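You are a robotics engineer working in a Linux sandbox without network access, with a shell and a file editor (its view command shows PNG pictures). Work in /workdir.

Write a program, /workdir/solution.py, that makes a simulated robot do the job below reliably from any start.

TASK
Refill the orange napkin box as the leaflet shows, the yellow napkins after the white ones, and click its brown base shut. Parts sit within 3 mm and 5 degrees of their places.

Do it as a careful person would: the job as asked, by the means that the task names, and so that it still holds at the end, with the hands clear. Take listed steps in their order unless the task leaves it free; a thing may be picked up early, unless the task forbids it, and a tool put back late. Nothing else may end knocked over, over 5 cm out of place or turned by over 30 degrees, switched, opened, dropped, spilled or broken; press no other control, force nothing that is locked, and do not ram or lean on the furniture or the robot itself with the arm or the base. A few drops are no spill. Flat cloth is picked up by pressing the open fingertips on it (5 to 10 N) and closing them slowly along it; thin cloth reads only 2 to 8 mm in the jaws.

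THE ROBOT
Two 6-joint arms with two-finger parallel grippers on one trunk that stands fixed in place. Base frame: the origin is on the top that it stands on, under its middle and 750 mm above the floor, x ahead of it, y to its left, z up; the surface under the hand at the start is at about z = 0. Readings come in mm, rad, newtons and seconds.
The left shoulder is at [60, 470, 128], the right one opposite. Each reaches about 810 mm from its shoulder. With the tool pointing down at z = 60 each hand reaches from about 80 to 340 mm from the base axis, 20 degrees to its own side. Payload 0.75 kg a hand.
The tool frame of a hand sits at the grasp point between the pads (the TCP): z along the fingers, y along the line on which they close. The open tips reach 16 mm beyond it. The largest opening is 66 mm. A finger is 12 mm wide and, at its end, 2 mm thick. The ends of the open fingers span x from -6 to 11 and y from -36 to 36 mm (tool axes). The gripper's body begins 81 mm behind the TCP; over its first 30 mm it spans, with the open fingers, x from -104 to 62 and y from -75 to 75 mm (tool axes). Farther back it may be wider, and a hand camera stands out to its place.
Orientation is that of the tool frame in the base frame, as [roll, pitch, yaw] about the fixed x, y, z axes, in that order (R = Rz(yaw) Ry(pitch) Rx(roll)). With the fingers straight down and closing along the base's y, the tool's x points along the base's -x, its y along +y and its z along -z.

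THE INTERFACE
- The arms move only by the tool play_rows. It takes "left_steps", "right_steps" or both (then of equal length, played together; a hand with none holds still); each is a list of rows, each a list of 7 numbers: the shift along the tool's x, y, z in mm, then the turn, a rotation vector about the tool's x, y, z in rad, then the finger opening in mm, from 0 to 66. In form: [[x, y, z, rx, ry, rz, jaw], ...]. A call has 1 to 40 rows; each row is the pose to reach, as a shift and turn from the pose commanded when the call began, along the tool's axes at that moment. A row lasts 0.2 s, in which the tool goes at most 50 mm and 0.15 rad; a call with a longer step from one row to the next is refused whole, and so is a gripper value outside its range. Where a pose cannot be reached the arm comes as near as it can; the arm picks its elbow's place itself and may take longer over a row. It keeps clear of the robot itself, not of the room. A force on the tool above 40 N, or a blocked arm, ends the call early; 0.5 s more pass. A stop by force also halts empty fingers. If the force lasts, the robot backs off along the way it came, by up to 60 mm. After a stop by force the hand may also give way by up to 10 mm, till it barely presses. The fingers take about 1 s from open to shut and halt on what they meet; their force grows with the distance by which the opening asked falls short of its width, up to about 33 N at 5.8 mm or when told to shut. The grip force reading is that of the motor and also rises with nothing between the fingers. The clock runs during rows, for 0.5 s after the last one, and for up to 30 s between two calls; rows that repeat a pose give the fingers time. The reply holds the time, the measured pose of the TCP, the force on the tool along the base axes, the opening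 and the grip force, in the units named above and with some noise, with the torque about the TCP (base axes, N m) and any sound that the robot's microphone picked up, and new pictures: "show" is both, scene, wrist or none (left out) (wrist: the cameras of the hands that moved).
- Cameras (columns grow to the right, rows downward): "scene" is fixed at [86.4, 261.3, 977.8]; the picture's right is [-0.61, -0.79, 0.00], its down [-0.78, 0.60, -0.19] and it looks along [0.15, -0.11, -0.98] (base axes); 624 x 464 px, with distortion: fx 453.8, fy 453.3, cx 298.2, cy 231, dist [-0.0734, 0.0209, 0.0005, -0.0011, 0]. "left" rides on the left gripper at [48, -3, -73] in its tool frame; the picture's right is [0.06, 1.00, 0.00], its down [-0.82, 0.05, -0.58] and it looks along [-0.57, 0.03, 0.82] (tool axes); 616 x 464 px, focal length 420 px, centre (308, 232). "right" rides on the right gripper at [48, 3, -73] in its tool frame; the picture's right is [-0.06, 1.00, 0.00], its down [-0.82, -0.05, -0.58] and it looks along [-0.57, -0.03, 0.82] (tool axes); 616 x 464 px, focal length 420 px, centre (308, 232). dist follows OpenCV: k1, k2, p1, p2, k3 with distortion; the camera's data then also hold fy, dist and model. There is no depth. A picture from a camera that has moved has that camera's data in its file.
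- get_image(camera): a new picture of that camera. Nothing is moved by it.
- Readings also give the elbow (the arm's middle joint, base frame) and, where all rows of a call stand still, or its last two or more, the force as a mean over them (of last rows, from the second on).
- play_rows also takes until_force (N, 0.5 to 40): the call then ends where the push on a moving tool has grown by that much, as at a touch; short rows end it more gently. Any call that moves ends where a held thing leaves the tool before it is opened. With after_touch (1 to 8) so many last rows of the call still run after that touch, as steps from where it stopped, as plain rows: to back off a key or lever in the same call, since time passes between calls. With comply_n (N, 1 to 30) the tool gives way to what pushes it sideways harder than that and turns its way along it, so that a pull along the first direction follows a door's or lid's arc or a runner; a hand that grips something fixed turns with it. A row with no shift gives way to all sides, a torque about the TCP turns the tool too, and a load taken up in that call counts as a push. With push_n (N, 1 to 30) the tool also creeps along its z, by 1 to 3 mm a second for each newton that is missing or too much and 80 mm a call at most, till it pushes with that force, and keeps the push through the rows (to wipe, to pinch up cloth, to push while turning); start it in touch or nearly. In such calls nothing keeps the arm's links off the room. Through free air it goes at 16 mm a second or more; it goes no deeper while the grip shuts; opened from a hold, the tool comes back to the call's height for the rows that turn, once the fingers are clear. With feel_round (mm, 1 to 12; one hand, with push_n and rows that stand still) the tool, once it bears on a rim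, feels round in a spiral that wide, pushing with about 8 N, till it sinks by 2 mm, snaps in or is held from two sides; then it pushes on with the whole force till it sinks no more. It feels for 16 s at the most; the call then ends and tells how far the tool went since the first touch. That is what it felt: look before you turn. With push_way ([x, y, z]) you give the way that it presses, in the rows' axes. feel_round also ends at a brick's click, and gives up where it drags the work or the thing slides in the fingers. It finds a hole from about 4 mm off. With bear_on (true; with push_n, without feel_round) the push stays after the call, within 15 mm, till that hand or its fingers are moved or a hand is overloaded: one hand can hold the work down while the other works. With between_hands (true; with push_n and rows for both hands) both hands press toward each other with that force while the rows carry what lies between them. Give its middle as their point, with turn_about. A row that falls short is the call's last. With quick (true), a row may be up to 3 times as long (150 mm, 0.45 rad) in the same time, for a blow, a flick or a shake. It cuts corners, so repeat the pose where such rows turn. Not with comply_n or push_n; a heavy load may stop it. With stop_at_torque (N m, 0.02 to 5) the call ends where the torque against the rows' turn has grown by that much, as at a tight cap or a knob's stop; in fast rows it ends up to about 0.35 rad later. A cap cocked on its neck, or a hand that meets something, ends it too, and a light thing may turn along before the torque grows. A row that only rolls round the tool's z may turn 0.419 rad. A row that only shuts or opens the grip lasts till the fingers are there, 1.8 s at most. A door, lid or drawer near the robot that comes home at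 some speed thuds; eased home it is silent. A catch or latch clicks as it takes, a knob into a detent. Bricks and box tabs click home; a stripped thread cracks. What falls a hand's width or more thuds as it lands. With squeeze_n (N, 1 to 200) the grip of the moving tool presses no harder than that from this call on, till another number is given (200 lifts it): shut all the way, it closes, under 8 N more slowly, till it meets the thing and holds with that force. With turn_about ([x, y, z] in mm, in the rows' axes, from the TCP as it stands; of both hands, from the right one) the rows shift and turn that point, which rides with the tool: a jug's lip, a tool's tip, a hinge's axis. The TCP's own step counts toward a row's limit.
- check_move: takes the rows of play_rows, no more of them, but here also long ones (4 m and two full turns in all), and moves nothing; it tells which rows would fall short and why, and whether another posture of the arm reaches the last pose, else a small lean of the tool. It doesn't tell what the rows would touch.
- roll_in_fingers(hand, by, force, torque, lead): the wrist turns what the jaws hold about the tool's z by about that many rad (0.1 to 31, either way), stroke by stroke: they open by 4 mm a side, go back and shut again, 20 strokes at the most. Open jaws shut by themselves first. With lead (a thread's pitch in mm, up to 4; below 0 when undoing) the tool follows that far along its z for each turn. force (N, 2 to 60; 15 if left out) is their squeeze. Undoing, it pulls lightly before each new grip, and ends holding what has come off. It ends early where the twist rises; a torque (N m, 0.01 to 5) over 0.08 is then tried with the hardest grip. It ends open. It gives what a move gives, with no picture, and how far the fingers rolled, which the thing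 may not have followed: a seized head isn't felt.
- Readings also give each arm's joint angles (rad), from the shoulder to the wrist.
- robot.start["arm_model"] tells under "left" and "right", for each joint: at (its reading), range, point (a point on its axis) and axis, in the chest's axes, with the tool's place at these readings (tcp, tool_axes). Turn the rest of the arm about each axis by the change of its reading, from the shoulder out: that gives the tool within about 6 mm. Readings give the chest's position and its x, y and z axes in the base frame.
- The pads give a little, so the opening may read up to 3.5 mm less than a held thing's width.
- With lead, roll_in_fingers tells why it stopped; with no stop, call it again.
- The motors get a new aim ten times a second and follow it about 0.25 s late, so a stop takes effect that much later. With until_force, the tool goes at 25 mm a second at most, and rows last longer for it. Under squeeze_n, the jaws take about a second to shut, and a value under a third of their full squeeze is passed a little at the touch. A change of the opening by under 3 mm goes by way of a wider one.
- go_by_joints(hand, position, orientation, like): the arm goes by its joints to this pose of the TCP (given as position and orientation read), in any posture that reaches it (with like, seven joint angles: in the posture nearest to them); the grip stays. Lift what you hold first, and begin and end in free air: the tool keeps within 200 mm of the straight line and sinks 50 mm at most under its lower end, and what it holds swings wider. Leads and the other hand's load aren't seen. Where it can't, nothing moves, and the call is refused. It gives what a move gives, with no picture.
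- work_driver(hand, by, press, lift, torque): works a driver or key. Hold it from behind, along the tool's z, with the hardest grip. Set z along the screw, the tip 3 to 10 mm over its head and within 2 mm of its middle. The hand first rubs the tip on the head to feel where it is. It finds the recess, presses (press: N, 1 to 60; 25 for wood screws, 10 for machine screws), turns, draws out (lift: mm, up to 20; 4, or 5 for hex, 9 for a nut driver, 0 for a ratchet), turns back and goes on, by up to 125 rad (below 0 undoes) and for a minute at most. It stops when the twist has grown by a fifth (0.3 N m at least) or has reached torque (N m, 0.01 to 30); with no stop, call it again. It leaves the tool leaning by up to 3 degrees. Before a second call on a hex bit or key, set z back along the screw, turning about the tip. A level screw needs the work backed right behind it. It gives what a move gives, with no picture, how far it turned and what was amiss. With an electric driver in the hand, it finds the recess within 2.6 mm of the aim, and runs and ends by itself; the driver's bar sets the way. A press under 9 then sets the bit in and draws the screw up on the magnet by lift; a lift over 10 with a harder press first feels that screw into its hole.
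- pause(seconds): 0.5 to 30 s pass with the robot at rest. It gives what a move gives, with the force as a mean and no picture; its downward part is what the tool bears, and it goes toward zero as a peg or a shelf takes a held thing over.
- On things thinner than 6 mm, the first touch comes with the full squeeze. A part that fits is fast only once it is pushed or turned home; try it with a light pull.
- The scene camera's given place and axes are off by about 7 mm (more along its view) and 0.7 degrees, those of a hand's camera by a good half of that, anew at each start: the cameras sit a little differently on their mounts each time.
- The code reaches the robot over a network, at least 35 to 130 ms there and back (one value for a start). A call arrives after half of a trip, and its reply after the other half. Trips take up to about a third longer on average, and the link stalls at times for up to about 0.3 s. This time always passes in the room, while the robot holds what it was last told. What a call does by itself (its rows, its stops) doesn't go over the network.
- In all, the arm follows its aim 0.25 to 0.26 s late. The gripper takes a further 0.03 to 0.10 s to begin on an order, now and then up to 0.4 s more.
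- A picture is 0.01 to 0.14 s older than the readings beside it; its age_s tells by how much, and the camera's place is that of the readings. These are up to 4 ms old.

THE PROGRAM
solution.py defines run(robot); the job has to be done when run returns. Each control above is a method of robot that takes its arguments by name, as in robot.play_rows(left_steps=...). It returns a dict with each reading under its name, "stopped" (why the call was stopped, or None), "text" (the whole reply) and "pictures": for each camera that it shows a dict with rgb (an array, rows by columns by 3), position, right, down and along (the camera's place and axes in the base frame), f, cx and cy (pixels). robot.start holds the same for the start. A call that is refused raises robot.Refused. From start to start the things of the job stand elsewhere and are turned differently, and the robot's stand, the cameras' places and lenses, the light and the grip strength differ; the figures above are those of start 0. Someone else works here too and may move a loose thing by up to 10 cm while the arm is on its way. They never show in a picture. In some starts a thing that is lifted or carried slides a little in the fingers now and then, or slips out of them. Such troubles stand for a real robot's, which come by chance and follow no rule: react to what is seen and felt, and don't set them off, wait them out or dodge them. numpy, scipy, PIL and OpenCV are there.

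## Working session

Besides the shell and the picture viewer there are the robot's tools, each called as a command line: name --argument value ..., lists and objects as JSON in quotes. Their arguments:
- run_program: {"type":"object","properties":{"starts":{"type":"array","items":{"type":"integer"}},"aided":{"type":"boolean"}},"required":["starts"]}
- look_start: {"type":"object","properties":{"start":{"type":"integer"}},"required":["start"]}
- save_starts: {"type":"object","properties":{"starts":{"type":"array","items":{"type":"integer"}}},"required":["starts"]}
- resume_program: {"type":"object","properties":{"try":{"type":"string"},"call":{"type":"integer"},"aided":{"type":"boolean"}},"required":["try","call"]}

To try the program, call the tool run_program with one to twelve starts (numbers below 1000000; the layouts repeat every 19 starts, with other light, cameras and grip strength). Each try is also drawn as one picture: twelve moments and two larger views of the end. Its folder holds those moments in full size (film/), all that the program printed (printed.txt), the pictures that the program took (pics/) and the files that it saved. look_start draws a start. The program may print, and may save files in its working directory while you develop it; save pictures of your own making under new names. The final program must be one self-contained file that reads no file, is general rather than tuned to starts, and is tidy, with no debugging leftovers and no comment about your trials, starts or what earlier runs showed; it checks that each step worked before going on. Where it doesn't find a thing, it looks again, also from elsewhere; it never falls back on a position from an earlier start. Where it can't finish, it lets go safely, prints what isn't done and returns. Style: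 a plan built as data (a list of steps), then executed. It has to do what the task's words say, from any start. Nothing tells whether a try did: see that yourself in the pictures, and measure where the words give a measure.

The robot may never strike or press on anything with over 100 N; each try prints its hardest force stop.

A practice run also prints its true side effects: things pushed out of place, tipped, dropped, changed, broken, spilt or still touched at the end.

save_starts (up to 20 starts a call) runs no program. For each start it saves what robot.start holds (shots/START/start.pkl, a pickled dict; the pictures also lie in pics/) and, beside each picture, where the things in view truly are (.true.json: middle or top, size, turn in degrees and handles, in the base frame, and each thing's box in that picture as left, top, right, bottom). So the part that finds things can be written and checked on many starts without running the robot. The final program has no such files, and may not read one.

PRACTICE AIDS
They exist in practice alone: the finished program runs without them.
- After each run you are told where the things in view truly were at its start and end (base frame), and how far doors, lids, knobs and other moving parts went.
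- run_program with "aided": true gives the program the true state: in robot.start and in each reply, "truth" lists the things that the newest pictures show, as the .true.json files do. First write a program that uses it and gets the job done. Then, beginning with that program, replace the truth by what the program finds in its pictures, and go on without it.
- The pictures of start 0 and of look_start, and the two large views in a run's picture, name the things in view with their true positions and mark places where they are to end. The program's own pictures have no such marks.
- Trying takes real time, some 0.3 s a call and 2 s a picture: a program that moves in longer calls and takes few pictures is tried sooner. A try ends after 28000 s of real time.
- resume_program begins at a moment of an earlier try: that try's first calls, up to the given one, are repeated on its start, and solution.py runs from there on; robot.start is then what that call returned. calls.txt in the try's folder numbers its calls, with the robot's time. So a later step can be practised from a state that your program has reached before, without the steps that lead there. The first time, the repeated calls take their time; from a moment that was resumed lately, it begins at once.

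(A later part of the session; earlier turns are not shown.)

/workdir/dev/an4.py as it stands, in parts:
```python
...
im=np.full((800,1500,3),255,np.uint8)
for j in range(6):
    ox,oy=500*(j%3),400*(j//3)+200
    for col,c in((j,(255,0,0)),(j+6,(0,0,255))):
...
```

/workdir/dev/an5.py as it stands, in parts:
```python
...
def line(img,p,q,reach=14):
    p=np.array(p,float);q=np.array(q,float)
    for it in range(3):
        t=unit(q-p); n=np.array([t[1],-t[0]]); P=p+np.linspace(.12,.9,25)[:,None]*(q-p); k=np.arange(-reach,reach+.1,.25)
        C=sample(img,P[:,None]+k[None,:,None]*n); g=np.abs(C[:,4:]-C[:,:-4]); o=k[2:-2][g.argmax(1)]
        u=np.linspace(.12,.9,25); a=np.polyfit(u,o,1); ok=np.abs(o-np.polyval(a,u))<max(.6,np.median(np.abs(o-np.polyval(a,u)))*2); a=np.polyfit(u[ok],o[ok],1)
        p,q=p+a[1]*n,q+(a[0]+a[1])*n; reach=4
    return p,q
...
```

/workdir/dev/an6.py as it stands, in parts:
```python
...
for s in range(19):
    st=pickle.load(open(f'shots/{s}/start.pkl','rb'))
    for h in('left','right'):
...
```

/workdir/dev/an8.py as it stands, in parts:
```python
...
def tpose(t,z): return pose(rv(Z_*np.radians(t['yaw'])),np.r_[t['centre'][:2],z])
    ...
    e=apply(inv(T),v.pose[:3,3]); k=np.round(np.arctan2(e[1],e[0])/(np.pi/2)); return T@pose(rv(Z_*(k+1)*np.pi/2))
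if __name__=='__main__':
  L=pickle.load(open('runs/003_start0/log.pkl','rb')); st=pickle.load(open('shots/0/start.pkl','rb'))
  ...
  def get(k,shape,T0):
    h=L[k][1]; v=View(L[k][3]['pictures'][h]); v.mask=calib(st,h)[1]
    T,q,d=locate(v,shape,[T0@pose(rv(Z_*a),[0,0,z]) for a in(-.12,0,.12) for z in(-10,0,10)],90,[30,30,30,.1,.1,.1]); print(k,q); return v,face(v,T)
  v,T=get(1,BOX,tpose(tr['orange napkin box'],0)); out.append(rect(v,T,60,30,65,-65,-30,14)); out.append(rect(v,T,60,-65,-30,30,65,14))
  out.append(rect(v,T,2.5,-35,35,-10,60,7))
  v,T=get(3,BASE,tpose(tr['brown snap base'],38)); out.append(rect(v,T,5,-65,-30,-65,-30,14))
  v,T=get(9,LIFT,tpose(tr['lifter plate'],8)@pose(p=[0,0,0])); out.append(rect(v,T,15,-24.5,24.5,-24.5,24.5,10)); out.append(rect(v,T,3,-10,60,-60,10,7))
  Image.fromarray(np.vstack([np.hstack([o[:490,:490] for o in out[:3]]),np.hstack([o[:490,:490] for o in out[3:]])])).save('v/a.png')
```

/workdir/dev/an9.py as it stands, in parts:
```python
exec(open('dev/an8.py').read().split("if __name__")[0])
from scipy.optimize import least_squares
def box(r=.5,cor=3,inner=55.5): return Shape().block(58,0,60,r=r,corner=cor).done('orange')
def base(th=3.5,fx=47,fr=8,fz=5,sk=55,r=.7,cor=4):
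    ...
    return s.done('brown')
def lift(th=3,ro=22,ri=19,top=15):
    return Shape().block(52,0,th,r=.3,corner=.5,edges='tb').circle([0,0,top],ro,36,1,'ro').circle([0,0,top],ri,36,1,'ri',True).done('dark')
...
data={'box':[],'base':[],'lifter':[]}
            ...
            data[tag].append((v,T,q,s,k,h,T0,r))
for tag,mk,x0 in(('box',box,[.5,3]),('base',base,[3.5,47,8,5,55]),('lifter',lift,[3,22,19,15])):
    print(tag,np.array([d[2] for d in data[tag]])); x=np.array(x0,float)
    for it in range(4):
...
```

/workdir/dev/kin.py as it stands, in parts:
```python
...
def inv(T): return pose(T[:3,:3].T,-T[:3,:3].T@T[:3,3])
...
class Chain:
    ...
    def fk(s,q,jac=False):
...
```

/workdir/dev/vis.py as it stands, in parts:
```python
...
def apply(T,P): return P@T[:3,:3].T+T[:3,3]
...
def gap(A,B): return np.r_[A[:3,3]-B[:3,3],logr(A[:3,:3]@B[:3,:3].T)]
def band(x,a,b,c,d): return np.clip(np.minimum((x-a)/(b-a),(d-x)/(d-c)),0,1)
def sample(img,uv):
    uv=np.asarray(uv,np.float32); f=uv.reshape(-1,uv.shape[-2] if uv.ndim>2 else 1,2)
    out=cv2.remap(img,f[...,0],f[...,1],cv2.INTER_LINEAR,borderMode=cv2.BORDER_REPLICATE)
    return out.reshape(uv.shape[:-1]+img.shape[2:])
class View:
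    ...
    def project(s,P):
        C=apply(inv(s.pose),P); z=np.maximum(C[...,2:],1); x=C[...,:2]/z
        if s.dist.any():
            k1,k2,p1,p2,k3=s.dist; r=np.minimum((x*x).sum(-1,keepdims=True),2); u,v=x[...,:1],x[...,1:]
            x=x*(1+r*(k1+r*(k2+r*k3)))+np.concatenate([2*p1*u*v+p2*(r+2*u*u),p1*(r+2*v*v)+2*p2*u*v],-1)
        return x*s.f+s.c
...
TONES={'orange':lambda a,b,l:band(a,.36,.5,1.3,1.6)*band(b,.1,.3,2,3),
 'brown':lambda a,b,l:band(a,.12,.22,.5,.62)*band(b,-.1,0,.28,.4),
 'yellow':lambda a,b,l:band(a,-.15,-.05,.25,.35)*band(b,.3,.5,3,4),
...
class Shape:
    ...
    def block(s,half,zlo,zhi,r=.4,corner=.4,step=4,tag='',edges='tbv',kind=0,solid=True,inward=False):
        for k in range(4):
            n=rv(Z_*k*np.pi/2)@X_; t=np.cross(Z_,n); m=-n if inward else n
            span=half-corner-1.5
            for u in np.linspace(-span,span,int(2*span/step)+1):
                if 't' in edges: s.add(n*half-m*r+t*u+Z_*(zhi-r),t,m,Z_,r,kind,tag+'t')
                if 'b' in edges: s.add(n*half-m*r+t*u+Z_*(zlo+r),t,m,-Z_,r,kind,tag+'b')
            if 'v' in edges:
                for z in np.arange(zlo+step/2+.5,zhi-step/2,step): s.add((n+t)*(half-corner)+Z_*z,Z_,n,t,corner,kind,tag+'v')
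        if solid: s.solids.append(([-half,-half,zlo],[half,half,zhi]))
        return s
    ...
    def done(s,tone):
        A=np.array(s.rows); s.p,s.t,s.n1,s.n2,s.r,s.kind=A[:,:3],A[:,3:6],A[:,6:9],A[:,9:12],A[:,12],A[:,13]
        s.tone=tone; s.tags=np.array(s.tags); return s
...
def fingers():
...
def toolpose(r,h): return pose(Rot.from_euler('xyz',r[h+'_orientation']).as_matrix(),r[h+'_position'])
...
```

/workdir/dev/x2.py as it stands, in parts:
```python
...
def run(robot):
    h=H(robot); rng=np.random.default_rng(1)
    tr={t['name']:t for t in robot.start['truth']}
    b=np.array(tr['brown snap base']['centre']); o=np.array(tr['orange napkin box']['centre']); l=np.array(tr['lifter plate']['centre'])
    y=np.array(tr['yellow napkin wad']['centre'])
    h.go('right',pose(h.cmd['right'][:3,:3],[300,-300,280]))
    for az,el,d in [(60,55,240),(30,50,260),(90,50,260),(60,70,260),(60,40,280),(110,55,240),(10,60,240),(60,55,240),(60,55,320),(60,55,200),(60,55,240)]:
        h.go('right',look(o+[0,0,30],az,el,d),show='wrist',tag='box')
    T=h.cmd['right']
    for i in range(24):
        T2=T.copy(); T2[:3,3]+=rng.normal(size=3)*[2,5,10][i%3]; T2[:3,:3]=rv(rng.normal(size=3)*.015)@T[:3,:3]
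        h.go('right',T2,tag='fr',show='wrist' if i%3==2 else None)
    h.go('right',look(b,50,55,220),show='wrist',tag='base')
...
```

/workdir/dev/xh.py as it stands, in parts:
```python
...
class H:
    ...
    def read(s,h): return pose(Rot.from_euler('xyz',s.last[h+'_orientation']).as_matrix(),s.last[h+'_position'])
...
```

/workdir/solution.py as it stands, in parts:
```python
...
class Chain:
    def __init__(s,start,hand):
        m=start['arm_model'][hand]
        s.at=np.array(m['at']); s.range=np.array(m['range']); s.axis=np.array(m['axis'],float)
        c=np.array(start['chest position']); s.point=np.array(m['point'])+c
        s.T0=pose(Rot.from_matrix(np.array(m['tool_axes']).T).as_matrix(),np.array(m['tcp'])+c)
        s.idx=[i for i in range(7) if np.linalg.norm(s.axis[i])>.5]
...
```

View /workdir/v/a.png

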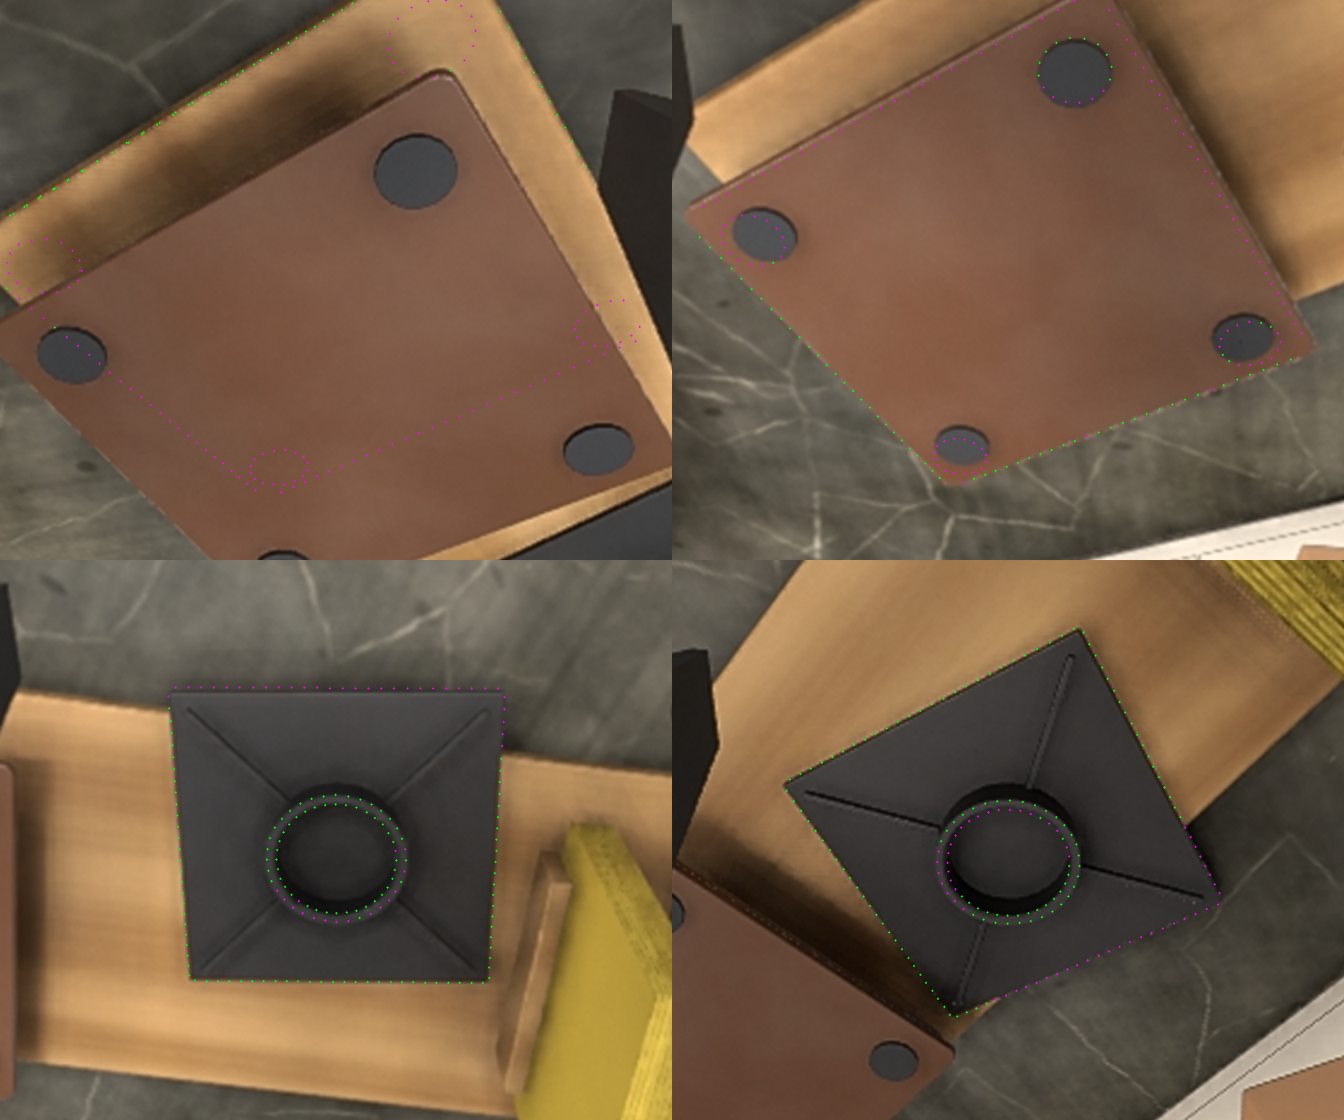

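```bash
cd /workdir; cat > dev/an10.py <<'E'
exec(open('dev/an8.py').read().split("if __name__")[0])
import json
S={}
def add(k,v,P):
    u=v.project(P); ok=(u>5).all(1)&(u[:,0]<v.w-5)&(u[:,1]<v.h-5)
    if v.mask is not None: ok[ok]&=~v.mask[u[ok,1].astype(int),u[ok,0].astype(int)]
    if ok.sum()>5: S.setdefault(k,[]).append([np.median(sample(x,u[ok])) for x in(v.a,v.b,v.l)])
g=lambda a,b,z:np.array([[x,y,z] for x in np.linspace(*a,5) for y in np.linspace(*b,5)])
def do(v,T,c):
    B=tpose(T['brown snap base'],38)
    add(c+'base',v,apply(B,g((-25,25),(-25,25),4)))
    Y=tpose(T['yellow napkin wad'],61)
    add(c+'lifter',v,apply(tpose(T['lifter plate'],10),g((-25,25),(-25,25),0)))
    add(c+'box',v,apply(tpose(T['orange napkin box'],40),g((-35,35),(-35,35),0)))
for s in range(19):
    st=pickle.load(open(f'shots/{s}/start.pkl','rb'))
    T={t['name']:t for t in json.load(open(f'shots/{s}/pics/000_scene.true.json'))['things']}
    do(View(st['pictures']['scene']),T,'scene ')
    for h in('left','right'): do(View(st['pictures'][h]),T,'wrist ')
for k,v in S.items(): print(k,len(v),np.percentile(v,[5,25,50,75,95],axis=0).T)
im=np.zeros((700,1400,3),np.uint8)
for j,cs in enumerate((['scene'],['left','right'])):
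  for s in range(19):
    st=pickle.load(open(f'shots/{s}/start.pkl','rb'))
    for c in cs:
        v=View(st['pictures'][c]); e=cv2.Laplacian(v.rgb.sum(2),-1); m=(cv2.blur(np.abs(e),(5,5))<6)&(v.l>35)
        x=np.clip((v.a[m]+.3)*500,0,699).astype(int)[::7]+700*j; y=np.clip((1.6-v.b[m])*350,0,699).astype(int)[::7]
        im[y,x]=v.raw[m][::7]
  for a in np.arange(-.2,1.1,.1): cv2.putText(im,'%.1f'%a,(int((a+.3)*500)+700*j,695),0,.4,(0,255,0)); cv2.line(im,(int((a+.3)*500)+700*j,670),(int((a+.3)*500)+700*j,685),(0,255,0))
  for b in np.arange(-.2,1.6,.1): cv2.putText(im,'%.1f_'%b,(700*j,int((1.6-b)*350)),0,.4,(0,255,0))
Image.fromarray(im).save('v/a.png')
E
python3 dev/an10.py
```

```text
scene base 19 [[  0.26   0.28   0.29   0.3    0.32]
 [  0.1    0.13   0.14   0.16   0.2 ]
 [ 83.88  90.98  96.94 104.5  114.3 ]]
scene lifter 19 [[-0.02 -0.01 -0.01 -0.01 -0.  ]
 [-0.09 -0.08 -0.07 -0.05 -0.02]
 [43.74 46.48 52.9  59.3  71.32]]
scene box 19 [[  0.5    0.59   0.63   0.65   0.7 ]
 [  0.37   0.51   0.57   0.61   0.83]
 [119.17 134.11 143.49 156.4  176.37]]
wrist lifter 10 [[-0.02 -0.02 -0.01 -0.01  0.  ]
 [-0.09 -0.07 -0.07 -0.06 -0.06]
 [39.6  47.77 53.19 64.2  81.47]]
wrist base 9 [[  0.25   0.26   0.27   0.27   0.28]
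 [  0.1    0.12   0.12   0.13   0.13]
 [ 80.31  83.79  89.22  93.7  114.34]]
wrist box 3 [[  0.63   0.64   0.65   0.66   0.66]
 [  0.56   0.6    0.65   0.65   0.65]
 [114.61 115.76 117.19 132.43 144.63]]
```

View /workdir/v/a.png

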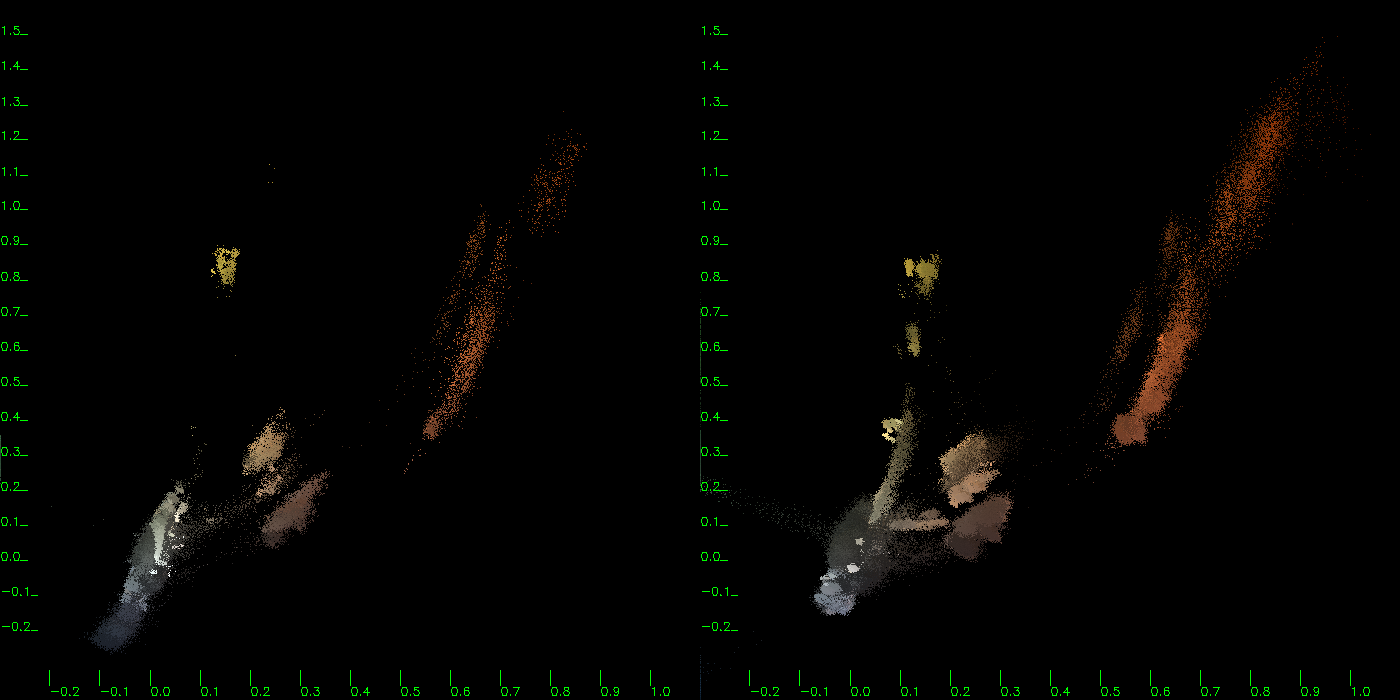

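```bash
cd /workdir; python3 - <<'E'
s=open('/workdir/dev/vis.py').read()
s=s.replace("band(a,.12,.22,.5,.62)*band(b,-.1,0,.28,.4)","band(a,.1,.18,.42,.5)*band(a-b,0,.07,.3,.4)")
open('/workdir/dev/vis.py','w').write(s)
s=open('/workdir/dev/an9.py').read()
s=s.replace("def box(r=.5,cor=3,inner=55.5): return Shape().block(58,0,60,r=r,corner=cor).done('orange')","def box(r=.5,cor=3,rb=1,half=58): return Shape().block(half,0,60,r=r,corner=cor,edges='tv').block(half,0,60,r=rb,corner=cor,edges='b').done('orange')")
s=s.replace("('box',box,[.5,3])","('box',box,[.5,3.4,1,58])").replace("[3.5,47,8,5,55]","[3.5,46,8,5,55,.7]").replace("fx=47","fx=46").replace("[3,22,19,15]","[2,22.5,19.6,14]").replace("th=3,ro=22,ri=19,top=15","th=2,ro=22.5,ri=19.6,top=14")
s=s.replace("print(tag,np.array([d[2] for d in data[tag]]))","print(tag,np.array([d[2] for d in data[tag]])[:16])").replace("range(4):\n        sh=mk","range(6):\n        sh=mk")
open('/workdir/dev/an9.py','w').write(s)
E
python3 dev/an9.py
cat > dev/an11.py <<'E'
import pickle
exec(open('dev/kin.py').read()); exec(open('dev/vis.py').read())
np.set_printoptions(precision=1,suppress=True,linewidth=200)
D=pickle.load(open('v/fits2.pkl','rb'))
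for s in(0,1,7):
  st,L=pickle.load(open(f'runs/004_start{s}/log.pkl','rb'))
  for hand in('right','left'):
    ch=Chain(st,hand); Q=[(k,np.array(r[hand+'_joint angles'])) for k,(tag,h,T,r) in enumerate(L) if h==hand]
    dirs={k:np.clip((b-a)/.01,-1,1)[ch.idx] for (k0,a),(k,b) in zip(Q,Q[1:])}
    rows=[]
    for tag in D:
      for C,T,q,s_,k,h,T0,r in D[tag]:
        if s_!=s or h!=hand or q<(.88 if tag=='box' else .6): continue
        M=toolpose(r,h); g=gap(T0@inv(T)@M,M); _,J,_=ch.fk(np.array(r[h+'_joint angles']),True); rows.append((tag,g,J,dirs[k],M))
        if s==0 and hand=='left': print(tag,M[:3,3],g[:3],np.degrees(g[3:]),dirs[k])
    A=np.vstack([r[2][3:] for r in rows]); y=np.hstack([r[1][3:] for r in rows]); x=np.linalg.solve(A.T@A+np.eye(6)*.003,A.T@y)
    print(s,hand,len(rows),'dq',np.degrees(x),'rms %.2f'%np.degrees(A@x-y).std())
    y=np.hstack([r[1][:3] for r in rows])
    for name,f in(('const',lambda r:np.eye(3)),('const+play',lambda r:np.c_[np.eye(3),r[2][:3,:3]*r[3][:3]/1000]),('J+play',lambda r:np.c_[r[2][:3,:5]/1000,r[2][:3,:3]*r[3][:3]/1000]),('const+J+play',lambda r:np.c_[np.eye(3),r[2][:3,:5]/1000,r[2][:3,:3]*r[3][:3]/1000])):
        A=np.vstack([f(r) for r in rows]); x=np.linalg.solve(A.T@A+np.eye(A.shape[1])*.003,A.T@y); print('   ',name,x,'rms %.2f'%(A@x-y).std())
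E
python3 dev/an11.py
```

```text
box [0.95 1.   0.98 0.89 1.   0.93 1.   0.94 0.99 0.95 0.98 0.83 0.99 0.9  0.9  0.86]
   [ 0.4   3.18  1.6  57.92] 0.143 [0.34 0.13 0.42 0.33]
   [ 0.36  3.14  1.78 57.92] 0.127 [0.34 0.13 0.41 0.33]
   [ 0.34  3.13  1.8  57.96] 0.126 [0.34 0.13 0.4  0.32]
   [ 0.33  3.13  1.78 57.99] 0.125 [0.34 0.13 0.4  0.32]
   [ 0.32  3.13  1.75 58.03] 0.125 [0.29 0.12 0.2  0.12]
   [ 0.32  3.13  1.71 58.06] 0.126 [0.32 0.13 0.2  0.13]
base [0.67 0.64 0.65 0.66 0.63 0.53 0.63 0.67 0.65 0.58 0.63 0.67 0.69 0.61 0.5 ]
   [ 3.69 45.7   7.94  4.96 54.85  0.88] 0.243 [0.4  0.1  0.05 0.22 0.22 0.39]
   [ 3.85 45.47  7.92  4.91 54.76  1.01] 0.253 [0.39 0.08 0.04 0.22 0.21 0.38]
   [ 3.92 45.25  7.89  4.84 54.69  1.13] 0.26 [0.37 0.08 0.03 0.21 0.21 0.37]
   [ 3.94 45.02  7.84  4.77 54.61  1.28] 0.26 [0.36 0.07 0.03 0.2  0.2  0.35]
   [ 3.9  44.84  7.82  4.69 54.53  1.42] 0.259 [0.35 0.06 0.03 0.2  0.19 0.34]
   [ 3.82 44.67  7.81  4.61 54.47  1.52] 0.259 [0.34 0.05 0.02 0.19 0.19 0.33]
lifter [0.82 0.75 0.71 0.8  0.84 0.8  0.88 0.82 0.74]
   [ 1.82 22.54 19.67 13.78] 0.169 [0.4  0.04 0.04 0.27]
   [ 1.68 22.55 19.7  13.67] 0.16 [0.4  0.04 0.04 0.26]
   [ 1.58 22.55 19.72 13.61] 0.156 [0.39 0.04 0.04 0.26]
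   [ 1.51 22.55 19.73 13.58] 0.154 [0.39 0.04 0.04 0.26]
   [ 1.47 22.55 19.73 13.56] 0.153 [0.39 0.04 0.04 0.26]
   [ 1.44 22.54 19.73 13.55] 0.152 [0.39 0.04 0.04 0.26]
0 right 13 dq [ 1.2 -0.5 -0.5 -4.1  0.4 -5.9] rms 0.20
    const [3.5 3.6 0.3] rms 1.75
    const+play [ 3.4  3.6  0.2  0.1 -0.8 -1.5] rms 1.72
    J+play [ 14.2  15.6 -22.3 -35.4   4.4  -1.   -1.8  -0.2] rms 1.32
    const+J+play [ -0.7   4.6  -3.2  13.7  10.9 -27.  -49.4  26.   -0.4  -1.    0.1] rms 1.18
box [205.9  13.7 171.3] [-3.2  1.6  0.6] [-1.6  3.3  2.9] [ 1.  0.  1. -1. -1.  1.]
box [330.7  84.8 168.6] [3.4 3.5 1.3] [-4.6  4.4  2.8] [-1. -1.  1.  1. -1. -1.]
box [235.5 126.5 152.3] [1.7 4.3 2.3] [-3.6  4.3  3.5] [ 1. -1.  1. -1. -1.  1.]
box [277.1   7.4 165.3] [2.4 3.9 2.7] [-2.4  3.2  3.4] [ 0.2 -0.1  0.2 -0.5 -0.1  1. ]
box [276.8   7.8 165.6] [4.4 3.7 6.1] [-2.8  4.2  3. ] [ 0.   0.   0.2 -0.3  0.  -1. ]
box [275.7   7.6 165.8] [3.  3.4 7.7] [-2.3  4.   3.1] [ 0.  -0.2  0.   1.   0.2 -1. ]
base [293.4 238.4 158.9] [-4.8 -2.6  1.7] [-3.2  2.2  4.1] [ 1.  1. -1.  1. -1.  1.]
base [242.8 222.8 164.5] [-6.7 -3.2  1.9] [-2.3  2.   4.1] [ 1. -1.  1. -1. -1.  1.]
base [323.2 285.1 146.3] [1.5 0.3 1.3] [-4.9  2.3  3.6] [-1.  1.  1.  1. -1. -1.]
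lifter [197.  307.6 224.9] [-5.3 -2.9  3.8] [-2.7  2.1  2.6] [ 1.  1. -1.  1.  1.  1.]
lifter [240.  406.5 216.7] [-3.9 -5.3 -0. ] [-4.   0.5  2.6] [-1. -1.  1. -1. -1. -1.]
lifter [273.4 420.4 216.1] [-3.8 -5.7 -1.1] [-4.2  0.1  2.9] [-1.  1. -1. -1. -1. -1.]
0 left 12 dq [-1.  -1.5 -1.5  4.1  2.2  1.6] rms 0.55
    const [-0.9  0.1  2.3] rms 3.36
    const+play [-0.6 -0.   2.5  4.1  1.4  1.7] rms 3.28
    J+play [-18.5 -13.6   9.6  47.   -8.3   5.1  -0.6   2.2] rms 1.64
    const+J+play [ -1.2   0.5   2.4 -19.9  -9.5  13.5  47.4 -18.    4.3  -0.6   2. ] rms 1.61
1 right 11 dq [ 1.1  0.7  0.7 -2.  -1.2 -1.8] rms 0.18
    const [-3.1  1.7  6.9] rms 1.37
    const+play [-3.1  1.8  7.   1.   0.5  1.6] rms 1.33
    J+play [ 16.9  -7.6 -13.2 -16.6  11.    2.1   0.8   2.5] rms 1.41
    const+J+play [-11.2  -2.5   8.9  -0.5   8.4  -4.3 -28.  -30.5   0.1  -0.2   2.5] rms 0.98
1 left 13 dq [-0.9 -0.8 -0.8  2.6  1.2  2.5] rms 0.42
    const [-1.4  0.4  1.8] rms 2.60
    const+play [-1.1  0.4  1.9  2.8  3.7  0.9] rms 2.48
    J+play [-11.6  -9.8   5.4  31.8  -2.2   2.3   2.7   0.3] rms 1.72
    const+J+play [ -0.2   2.   -2.7 -11.8  -8.3  -4.8  37.7   2.5   1.4   2.4   0.3] rms 1.70
7 right 13 dq [-0.7 -0.7 -0.7  2.5 -0.2 -1.6] rms 0.24
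    const [-6.3  5.4  1. ] rms 0.83
    const+play [-6.2  5.4  1.   1.1  1.1 -0.4] rms 0.75
    J+play [ -2.   -5.5   3.2  44.7 -15.3   0.5   1.2  -0.5] rms 0.44
    const+J+play [ -4.9  -0.1  -1.5  -5.5  -3.7  -4.   29.1 -18.    0.2   0.9   0.1] rms 0.37
7 left 13 dq [ 0.1  0.3  0.3 -0.1  0.   2. ] rms 0.61
    const [ 2.4  4.  -2.8] rms 2.22
    const+play [ 2.2  4.  -2.8 -1.7  1.9  2.2] rms 2.17
    J+play [-7.4  4.3  1.1 -3.4 14.5 -0.5  3.3  2.7] rms 2.02
    const+J+play [ 7.9 -0.9  0.3  5.2 -3.   8.9  2.7 25.6  1.6  4.1  2.6] rms 1.81
```

```bash
cd /workdir
mkdir -p src; cat > src/10_geometry.py <<'E'
"""Refill the orange napkin box: two white wads, the yellow wad, the lifter plate, then the snap base.

The left hand carries the parts. The right hand's camera watches them against the box, so every
placement is steered by what is seen and not by the arms' own readings. Lengths are in mm.
"""
import cv2
import numpy as np
from scipy.spatial.transform import Rotation

X, Y, Z = np.eye(3)
DEG = np.pi / 180


class Trouble(Exception):
    """A step did not work out."""


# ---------------------------------------------------------------- poses

def unit(v):
    v = np.asarray(v, float)
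    return v / (np.linalg.norm(v, axis=-1, keepdims=True) + 1e-12)


def turn(vector):
    return cv2.Rodrigues(np.asarray(vector, float))[0]


def turn_of(R):
    return Rotation.from_matrix(R).as_rotvec()


def pose(R=None, p=(0, 0, 0)):
    T = np.eye(4)
    T[:3, :3] = np.eye(3) if R is None else R
    T[:3, 3] = p
    return T


def shift(x=0.0, y=0.0, z=0.0):
    return pose(p=(x, y, z))


def spin(axis, angle):
    return pose(turn(axis * angle))


def inv(T):
    return pose(T[:3, :3].T, -T[:3, :3].T @ T[:3, 3])


def place(T, points):
    return np.asarray(points, float) @ T[:3, :3].T + T[:3, 3]


def gap(A, B):
    """Shift and rotation vector that take pose B to pose A."""
    return np.r_[A[:3, 3] - B[:3, 3], turn_of(A[:3, :3] @ B[:3, :3].T)]


def nudged(T, d):
    return pose(turn(d[3:]) @ T[:3, :3], T[:3, 3] + d[:3])


def axes(z, x):
    z = unit(z)
    x = unit(x - z * np.dot(x, z))
    return np.column_stack([x, np.cross(z, x), z])


def heading(angle):
    return np.array([np.cos(angle), np.sin(angle), 0.0])


def yaw_of(T):
    return np.arctan2(T[1, 0], T[0, 0])


def level(x, y, z, yaw):
    return pose(turn(Z * yaw), (x, y, z))


def tilt_of(T):
    return np.arccos(np.clip(T[2, 2], -1, 1))


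def squared_to(T, yaw):
    """The pose of a square thing, turned by quarters so that its x axis is nearest to that yaw."""
    return T @ spin(Z, np.round((yaw - yaw_of(T)) / (np.pi / 2)) * np.pi / 2)


E
cat > src/20_vision.py <<'E'
# ---------------------------------------------------------------- pictures

def band(x, a, b, c, d):
    return np.clip(np.minimum((x - a) / (b - a), (d - x) / (d - c)), 0, 1)


# Soft colour classes over log(red / green), log(green / blue) and brightness.
TONES = {
    'orange': lambda a, b, v: band(a, .36, .48, 1.4, 1.7) * band(b, .1, .25, 3, 4),
    'brown': lambda a, b, v: band(a, .1, .18, .42, .5) * band(a - b, 0, .07, .3, .4),
    'yellow': lambda a, b, v: band(a, -.1, 0, .33, .45) * band(b - a, .25, .45, 3, 4),
    'white': lambda a, b, v: (band(a, -.2, -.1, .22, .38) * band(b, -.3, -.2, .35, .55)
                              * band(v, 60, 115, 300, 400)),
    'dark': lambda a, b, v: (band(a, -.25, -.15, .12, .22) * band(b, -.3, -.2, .15, .3)
                             * band(v, -9, -1, 90, 140)),
}


def sample(image, uv):
    uv = np.asarray(uv, np.float32)
    grid = uv.reshape(len(uv), -1, 2)
    out = cv2.remap(image, grid[..., 0], grid[..., 1], cv2.INTER_LINEAR, borderMode=cv2.BORDER_REPLICATE)
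    return out.reshape(uv.shape[:-1] + image.shape[2:])


class View:
    """A picture with its camera. `grey` is the camera's colour cast, `mask` hides the own fingers."""

    def __init__(self, picture, grey=None):
        R = np.column_stack([picture['right'], picture['down'], picture['along']])
        self.pose = pose(Rotation.from_matrix(R).as_matrix(), picture['position'])
        self.f = np.array([picture['f'], picture.get('fy', picture['f'])])
        self.centre = np.array([picture['cx'], picture['cy']])
        self.dist = np.asarray(picture.get('dist', np.zeros(5)), float)
        self.raw = picture['rgb']  #D
        self.rgb = cv2.GaussianBlur(picture['rgb'].astype(np.float32), (0, 0), .7)
        self.height, self.width = self.rgb.shape[:2]
        logs = np.log(self.rgb + 6)
        a, b = logs[..., 0] - logs[..., 1], logs[..., 1] - logs[..., 2]
        self.bright = self.rgb.max(2)
        if grey is None:
            plain = (np.abs(a) < .2) & (np.abs(b) < .3) & (self.bright > 45) & (self.bright < 200)
            grey = float(np.median(a[plain])), float(np.median(b[plain]))
        self.grey, self.a, self.b = grey, a - grey[0], b - grey[1]
        self.mask = np.zeros((self.height, self.width), bool)
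        self.cache = {}

    @property
    def eye(self):
        return self.pose[:3, 3]

    def tone(self, name):
        if name not in self.cache:
            self.cache[name] = TONES[name](self.a, self.b, self.bright).astype(np.float32)
        return self.cache[name]

    def project(self, points):
        c = place(inv(self.pose), points)
        x = c[..., :2] / np.maximum(c[..., 2:], 1)
        if self.dist.any():
            k1, k2, p1, p2, k3 = self.dist
            u, v, r = x[..., :1], x[..., 1:], np.minimum((x * x).sum(-1, keepdims=True), 2)
            x = x * (1 + r * (k1 + r * (k2 + r * k3))) + np.concatenate(
                [2 * p1 * u * v + p2 * (r + 2 * u * u), p1 * (r + 2 * v * v) + 2 * p2 * u * v], -1)
        return x * self.f + self.centre

    def on_plane(self, uv, z):
        K = np.array([[self.f[0], 0, self.centre[0]], [0, self.f[1], self.centre[1]], [0, 0, 1]])
        x = cv2.undistortPoints(np.asarray(uv, float).reshape(-1, 1, 2), K, self.dist).reshape(-1, 2)
        rays = np.c_[x, np.ones(len(x))] @ self.pose[:3, :3].T
        return self.eye + rays * ((z - self.eye[2]) / np.minimum(rays[:, 2:], -.05))

    def shows(self, uv):
        seen = (uv > 3).all(1) & (uv[:, 0] < self.width - 4) & (uv[:, 1] < self.height - 4)
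        px = uv[seen].round().astype(int)
        seen[seen] = ~self.mask[px[:, 1], px[:, 0]]
        return seen

    def patches(self, tone, z, least):
        """Middles of the patches of a colour that cover at least `least` square mm at height z."""
        mask = cv2.morphologyEx(((self.tone(tone) > .5) & ~self.mask).astype(np.uint8), cv2.MORPH_OPEN,
                                np.ones((3, 3)))
        _, _, stats, middles = cv2.connectedComponentsWithStats(mask)
        found = []
        for area, uv in zip(stats[1:, 4], middles[1:]):
            p = self.on_plane(uv, z)[0]
            if area * (np.linalg.norm(p - self.eye) / self.f[0]) ** 2 > least:
                found.append(p)
        return found

    def edge_maps(self, tone):
        """Half-size maps, for 16 edge directions, of outlines of that colour and of edges within it."""
        if (tone, 'edges') not in self.cache:
            gx, gy = cv2.Sobel(self.rgb, -1, 1, 0) / 4, cv2.Sobel(self.rgb, -1, 0, 1) / 4
            xx, xy, yy = (gx * gx).sum(2), (gx * gy).sum(2), (gy * gy).sum(2)
            full = np.sqrt(xx + yy) + 1e-3
            strength = full / (full + 4 + .08 * self.bright) * ~self.mask
            maps = []
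            for angle in np.arange(16) * np.pi / 8:
                c, s = float(np.cos(angle)), float(np.sin(angle))
                share = (xx * c * c + 2 * xy * c * s + yy * s * s) / (full * full)
                inner, outer = (cv2.warpAffine(self.tone(tone), np.float32([[1, 0, d * c], [0, 1, d * s]]),
                                               (self.width, self.height)) for d in (2.5, -2.5))
                edge = strength * share * share * share * inner
                maps.append([cv2.GaussianBlur(cv2.dilate(m, np.ones((5, 5))), (0, 0), 1.5)[::2, ::2]
                             for m in (edge * (1 - .85 * outer), edge)])
            self.cache[tone, 'edges'] = np.array(maps, np.float32)
        return self.cache[tone, 'edges']


# ---------------------------------------------------------------- shapes, and fitting them to pictures

OUTLINE, CREASE, SPOT = 0, 1, 2     # the thing's colour lies inside the edge, on both sides, outside


class Shape:
    """Points along a thing's edges (with the normals of the faces that meet there) and its solid blocks."""

    def __init__(self, tone):
        self.tone, self.rows, self.solids = tone, np.zeros((0, 14)), []

    def add(self, point, along, face1, face2, radius=0.0, kind=OUTLINE):
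        self.rows = np.vstack([self.rows, np.r_[point, along, face1, face2, radius, kind]])

    def block(self, half, low, high, top=None, bottom=None, corner=None, kind=OUTLINE):
        """A square block; top, bottom and corner are the radii of those edges (None leaves them out)."""
        span = np.linspace(3.5 - half, half - 3.5, int(half / 2))
        for quarter in range(4):
            out = heading(quarter * np.pi / 2)
            along = np.cross(Z, out)
            for radius, z, face in ((top, high, Z), (bottom, low, -Z)):
                for u in span if radius is not None else ():
                    self.add(out * half + along * u + Z * z - (out + face) * radius, along, out, face,
                             radius, kind)
            for z in np.arange(low + 3, high - 2, 4) if corner is not None else ():
                self.add((out + along) * (half - corner) + Z * z, Z, out, along, corner, kind)
        self.solids.append(((-half, -half, low), (half, half, high)))
        return self

    def circle(self, middle, radius, count, kind, side=1):
        for angle in np.arange(count) * 2 * np.pi / count:
            out = heading(angle)
            self.add(np.add(middle, out * radius), np.cross(Z, out), side * out, Z, 0, kind)
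        return self


def behind(points, eye, solids, T, margin=0.0):
    """Which points are hidden from the eye by blocks that stand at pose T."""
    points = place(inv(T), points)
    ray = place(inv(T), eye) - points + 1e-9
    hidden = np.zeros(len(points), bool)
    for low, high in solids:
        a, b = (np.subtract(low, margin) - points) / ray, (np.add(high, margin) - points) / ray
        hidden |= np.maximum(np.minimum(a, b).max(1), 0) < np.minimum(np.maximum(a, b).min(1), 1)
    return hidden


def visible_edges(view, shape, T, others=()):
    """The shape's edge points that show: their kinds, places, pixels and outward directions in the picture."""
    rows = shape.rows
    points, radius, kind = place(T, rows[:, :3]), rows[:, 12:13], rows[:, 13]
    along, face1, face2 = (rows[:, k:k + 3] @ T[:3, :3].T for k in (3, 6, 9))
    sight = unit(view.eye - points)
    front1, front2 = (face1 * sight).sum(1) > 0, (face2 * sight).sum(1) > 0
    rim = (front1 != front2)[:, None]
    out = unit(np.cross(along, sight))
    out *= np.sign((out * np.where(rim, face1 + face2, face1)).sum(1))[:, None]
    points = points + np.where(rim, out, unit(face1 + face2)) * radius
    keep = rim[:, 0] | ((kind != OUTLINE) & front2)
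    keep &= ~behind(points + (face1 + face2) * (.3 + .45 * radius), view.eye, shape.solids, T)
    for solids, where in others:
        keep &= ~behind(points, view.eye, solids, where, .5)
    uv = view.project(points)
    normal = unit((view.project(points + along) - uv)[:, ::-1] * [1, -1])
    normal *= np.sign(((view.project(points + out) - uv) * normal).sum(1))[:, None]
    keep &= view.shows(uv)
    return kind[keep], points[keep], uv[keep], normal[keep]


def nearest_edges(view, tone, kind, uv, normal, reach):
    """For each point, how many pixels outward the best matching edge lies, and how clear it is."""
    steps = np.arange(-reach - 3, reach + 4)
    line = uv[:, None] + steps[:, None] * normal[:, None]
    aside = normal[:, None, ::-1] * [1, -1]
    colour = (sample(view.rgb, line - aside) + sample(view.rgb, line + aside)) / 2
    slope = np.linalg.norm(colour[:, 2:] - colour[:, :-2], axis=2)
    before, here, after = slope[:, 1:-3], slope[:, 2:-2], slope[:, 3:-1]
    match = sample(view.tone(tone), line)
    inner, outer = match[:, :-6], match[:, 6:]
    match = np.choose(kind.astype(int)[:, None], [inner * (1 - .85 * outer), inner, outer * (1 - .85 * inner)])
    score = here / (here + 4 + .08 * colour[:, 3:-3].max(2)) * match * ((here >= before) & (here > after))
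    steps = steps[3:-3]
    best = np.arange(len(uv)), (score * np.exp(-.6 * (steps / reach) ** 2)).argmax(1)
    bend = np.minimum(before[best] - 2 * here[best] + after[best], -1e-6)
    return steps[best[1]] + np.clip(.5 * (before[best] - after[best]) / bend, -.5, .5), score[best]


class Fit:
    """A pose, the share of the shape's visible edges that the picture confirms, and how many those are."""

    def __init__(self, T, share=0.0, count=0.0, weight=None):
        self.T, self.share, self.count = T, share, count
        self.weight = np.zeros((6, 6)) if weight is None else weight

    @property
    def merit(self):
        return self.share * self.count / (self.count + 12)


def refine(view, shape, T, doubt, others=(), prior=None, reaches=(9, 6, 4, 3, 2, 2)):
    """Pull a pose onto the picture's edges; `doubt` (3 shifts, 3 turns) ties it to the prior pose."""
    prior, tie = T if prior is None else prior, np.diag(1 / np.square(doubt))
    for reach in reaches:
        kind, points, uv, normal = visible_edges(view, shape, T, others)
        if len(uv) < 10:
            return Fit(T)
        offset, score = nearest_edges(view, shape.tone, kind, uv, normal, reach)
        clear = np.clip((score - .15) / .35, 0, 1)
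        G = np.stack([((view.project(points + a / 10) - uv) * normal).sum(1) * 10 for a in (X, Y, Z)], 1)
        J, step, pull = np.hstack([G, np.cross(points - T[:3, 3], G)]), np.zeros(6), tie @ gap(prior, T)
        for width in np.array([1, .5, .3, .25]) * reach:
            weighted = J.T * (clear / (1 + ((offset - J @ step) / width) ** 2) ** 2)
            step = np.linalg.solve(weighted @ J + tie, weighted @ offset + pull)
        T = nudged(T, step)
    confirmed = clear * (np.abs(offset - J @ step) < 1)
    fit = Fit(T, confirmed.mean(), confirmed.sum(), weighted @ J)
    fit.dots = uv + normal * (J @ step)[:, None], confirmed  #D
    return fit


def slide(view, shape, guesses, pixels, others=()):
    """Slide each guessed outline over the picture; gives the poses where they match best, best first."""
    r = int(pixels / 2)
    maps = np.pad(view.edge_maps(shape.tone), ((0, 0), (0, 0), (r, r), (r, r)))
    found = []
    for T in guesses:
        kind, _, uv, normal = visible_edges(view, shape, T, others)
        if len(uv) < 20:
            continue
        sector = (np.round(np.arctan2(normal[:, 1], normal[:, 0]) * 8 / np.pi) + 8 * (kind == SPOT)) % 16
        votes = np.zeros((2 * r + 1, 2 * r + 1), np.float32)
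        for (x, y), k, inner in zip((uv / 2).round().astype(int), sector.astype(int), kind == CREASE):
            votes += maps[k, int(inner), y:y + 2 * r + 1, x:x + 2 * r + 1]
        y, x = np.unravel_index(votes.argmax(), votes.shape)
        c = place(inv(view.pose), T[:3, 3])
        aside = np.r_[2 * (np.array([x, y]) - r) / view.f * c[2], 0]
        found.append((votes[y, x] / (len(uv) + 15), pose(T[:3, :3], T[:3, 3] + view.pose[:3, :3] @ aside), T))
    return [(T, guess) for _, T, guess in sorted(found, key=lambda f: -f[0])]


def locate(view, shape, guesses, pixels, doubt, others=(), tries=4):
    fits = [refine(view, shape, T, doubt, others, guess)
            for T, guess in slide(view, shape, guesses, pixels, others)[:tries]]
    best = max(fits, key=lambda f: f.merit, default=Fit(guesses[0]))
    dbg_fit(view, shape, best)  #D
    return best


E
cat > dev/dbg.py <<'E'
import pickle as _pk, os as _os
from PIL import Image as _Im
np.set_printoptions(precision=1, suppress=True, linewidth=200)
_DBG = {'n': 0, 'log': [], 'on': True, 'last': None, 'truth': {}}
def dbg_draw(view, fits, scale=2):
    im = cv2.resize(view.raw, None, fx=scale, fy=scale, interpolation=cv2.INTER_CUBIC).copy()
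    for f in fits:
        if hasattr(f, 'dots'):
            for u, c in zip(*f.dots):
                cv2.circle(im, tuple(((u + .5) * scale - .5).round().astype(int).tolist()), 1, (0, 255, 0) if c > .3 else (255, 0, 255), -1)
    return im
def dbg_fit(view, shape, fit):
    if not _DBG['on']: return
    view.fits = getattr(view, 'fits', []) + [fit]
    if not hasattr(view, 'name'):
        _DBG['n'] += 1; view.name = 'fit_%03d_c%03d.jpg' % (_DBG['n'], len(_DBG['log']))
    _Im.fromarray(dbg_draw(view, view.fits)).save(view.name, quality=88)
def dbg(*a):
    print('[%d]' % len(_DBG['log']), *[np.round(x, 2) if isinstance(x, (float, np.floating)) else x for x in a])
def d6(d): return '%s %s' % (np.round(d[:3], 1), np.round(d[3:] / DEG, 1))
def dbg_truth(*names):
    T = _DBG['last'] or []
    box = [t for t in T if t['name'] == 'orange napkin box'] or _DBG.get('box')
    if not box: return
    _DBG['box'] = box; b = box[0]
    for t in T:
        if any(n in t['name'] for n in names) and 'centre' in t:
            d = np.subtract(t['centre'], b['centre'])
            if np.hypot(*d[:2]) < 150: dbg('   truth', t['name'], 'rel', d + [0, 0, 30], 'yaw', (t['yaw'] - b['yaw'] + 45) % 90 - 45, 'tilt', t['tilt'], 'box', b['centre'], b['yaw'])
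class Spy:
    def __init__(s, robot):
        s._r = robot; s.start = robot.start; s.Refused = robot.Refused; _DBG['last'] = robot.start.get('truth')
    def __getattr__(s, name):
        f = getattr(s._r, name)
        def g(**k):
            r = f(**k); _DBG['log'].append((name, k, r))
            if r.get('truth'): _DBG['last'] = r['truth']
            extra = [l for l in r['text'].split('\n') if not l.startswith(('left_', 'right_', 'chest', 'time_s', 'left joints', 'right joints', 'stops so far', 'taken', 'truth', 'pictures'))]
            if extra and name != 'check_move': dbg('   TEXT', extra)
            return r
        return g
    def dump(s): _pk.dump((s.start, _DBG['log']), open('log.pkl', 'wb'))
E
cat > dev/build.py <<'E'
import sys,glob,re
def build(final=False,extra=None):
    parts=[open(f).read() for f in sorted(glob.glob('/workdir/src/*.py'))]
    s=''.join(parts)
    if final: return ''.join(l for l in s.splitlines(True) if not l.rstrip().endswith('#D'))
    s=parts[0]+open('/workdir/dev/dbg.py').read()+''.join(parts[1:])
    if extra: s+='\n'+open(extra).read()
    s+='''
_run=run
def run(robot):
    spy=Spy(robot)
    try: _run(spy)
    finally: spy.dump()
''' if 'def run(' in s else ''
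    return s
if __name__=='__main__':
    a=sys.argv[1:] 
    open('/workdir/solution.py','w').write(build(a==['final'],a[0] if a and a[0]!='final' else None))
E
cat > dev/lib.py <<'E'
import sys; sys.path.insert(0,'/workdir/dev')
from build import build
exec(compile(build(),'sol','exec')); _DBG['on']=False
import pickle,json,glob
from PIL import Image
def rect(v,T,z,x0,x1,y0,y1,k=10,plane='xy'):
    a,b=np.meshgrid(np.arange(x0,x1,1/k),np.arange(y1,y0,-1/k))
    P=np.stack([a,b,a*0+z],-1) if plane=='xy' else np.stack([a*0+z,a,b],-1) if plane=='yz' else np.stack([a,a*0+z,b],-1)
    uv=v.project(place(T,P)).astype(np.float32)
    im=cv2.remap(v.raw,uv[...,0],uv[...,1],cv2.INTER_CUBIC); im=(255*np.clip(im/np.percentile(im,99),0,1)**.8).astype(np.uint8)
    for x in range(int(np.ceil(x0/5))*5,int(x1),5):
        for y in range(int(np.ceil(y0/5))*5,int(y1),5): cv2.circle(im,(int((x-x0)*k),int((y1-y)*k)),1,(0,255,255),-1)
    for x in range(int(np.ceil(x0/10))*10,int(x1),10): cv2.putText(im,str(x),(int((x-x0)*k),12),0,.4,(0,255,0))
    for y in range(int(np.ceil(y0/10))*10,int(y1),10): cv2.putText(im,str(y),(0,int((y1-y)*k)),0,.4,(0,255,0))
    return im
def tpose(t,z): return level(*t['centre'][:2],z,t['yaw']*DEG)
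def grid(ims,cols,out='v/a.png',size=None):
    h=max(i.shape[0] for i in ims); w=max(i.shape[1] for i in ims); G=np.zeros((h*((len(ims)+cols-1)//cols),w*cols,3),np.uint8)
    for k,i in enumerate(ims): G[k//cols*h:k//cols*h+i.shape[0],k%cols*w:k%cols*w+i.shape[1]]=i
    im=Image.fromarray(G)
    if size: im.thumbnail((size,size),Image.LANCZOS)
    im.save(out)
E
cat > dev/an12.py <<'E'
exec(open('dev/lib.py').read())
def base(th=3.5,fx=44,fr=8,fz=5,sk=55):
    s=Shape('brown').block(59.5,0,th,top=.7,bottom=.7).block(sk,-8,0,bottom=.4)
    for a in(-1,1):
        for b in(-1,1): s.circle([a*fx,b*fx,fz],fr,16,SPOT)
    return s
L=pickle.load(open('runs/003_start0/log.pkl','rb')); tr={t['name']:t for t in L[3][3]['truth']}; T0=tpose(tr['brown snap base'],38)
ims=[]
for k in(3,4,5):
    v=View(L[k][3]['pictures']['right'])
    for fx in(43,44,44.5,45,46,47,48):
        f=locate(v,base(fx=fx),[T0@spin(Z,a)@shift(z=z) for a in(-.12,0,.12) for z in(-10,0,10)],90,[30,30,30,.1,.1,.1]); print(k,fx,round(f.share,2),end='; ')
        if fx==43 or f.share>best.share: best=f
    print(); T=squared_to(best.T,0)
    if k<5: ims.append(rect(v,T,5,-65,65,-65,65,5))
    else: ims+= [rect(v,T,-55,-65,0,-20,10,10,'yz'),rect(v,T,-55,0,65,-20,10,10,'yz')]
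grid(ims[:2]+[np.vstack(ims[2:])],3)
E
python3 dev/an12.py
```

```text
3 43 0.69; 3 44 0.79; 3 44.5 0.77; 3 45 0.73; 3 46 0.59; 3 47 0.58; 3 48 0.57; 
4 43 0.61; 4 44 0.74; 4 44.5 0.7; 4 45 0.68; 4 46 0.54; 4 47 0.51; 4 48 0.51; 
5 43 0.17; 5 44 0.17; 5 44.5 0.18; 5 45 0.18; 5 46 0.17; 5 47 0.17; 5 48 0.13; 
```

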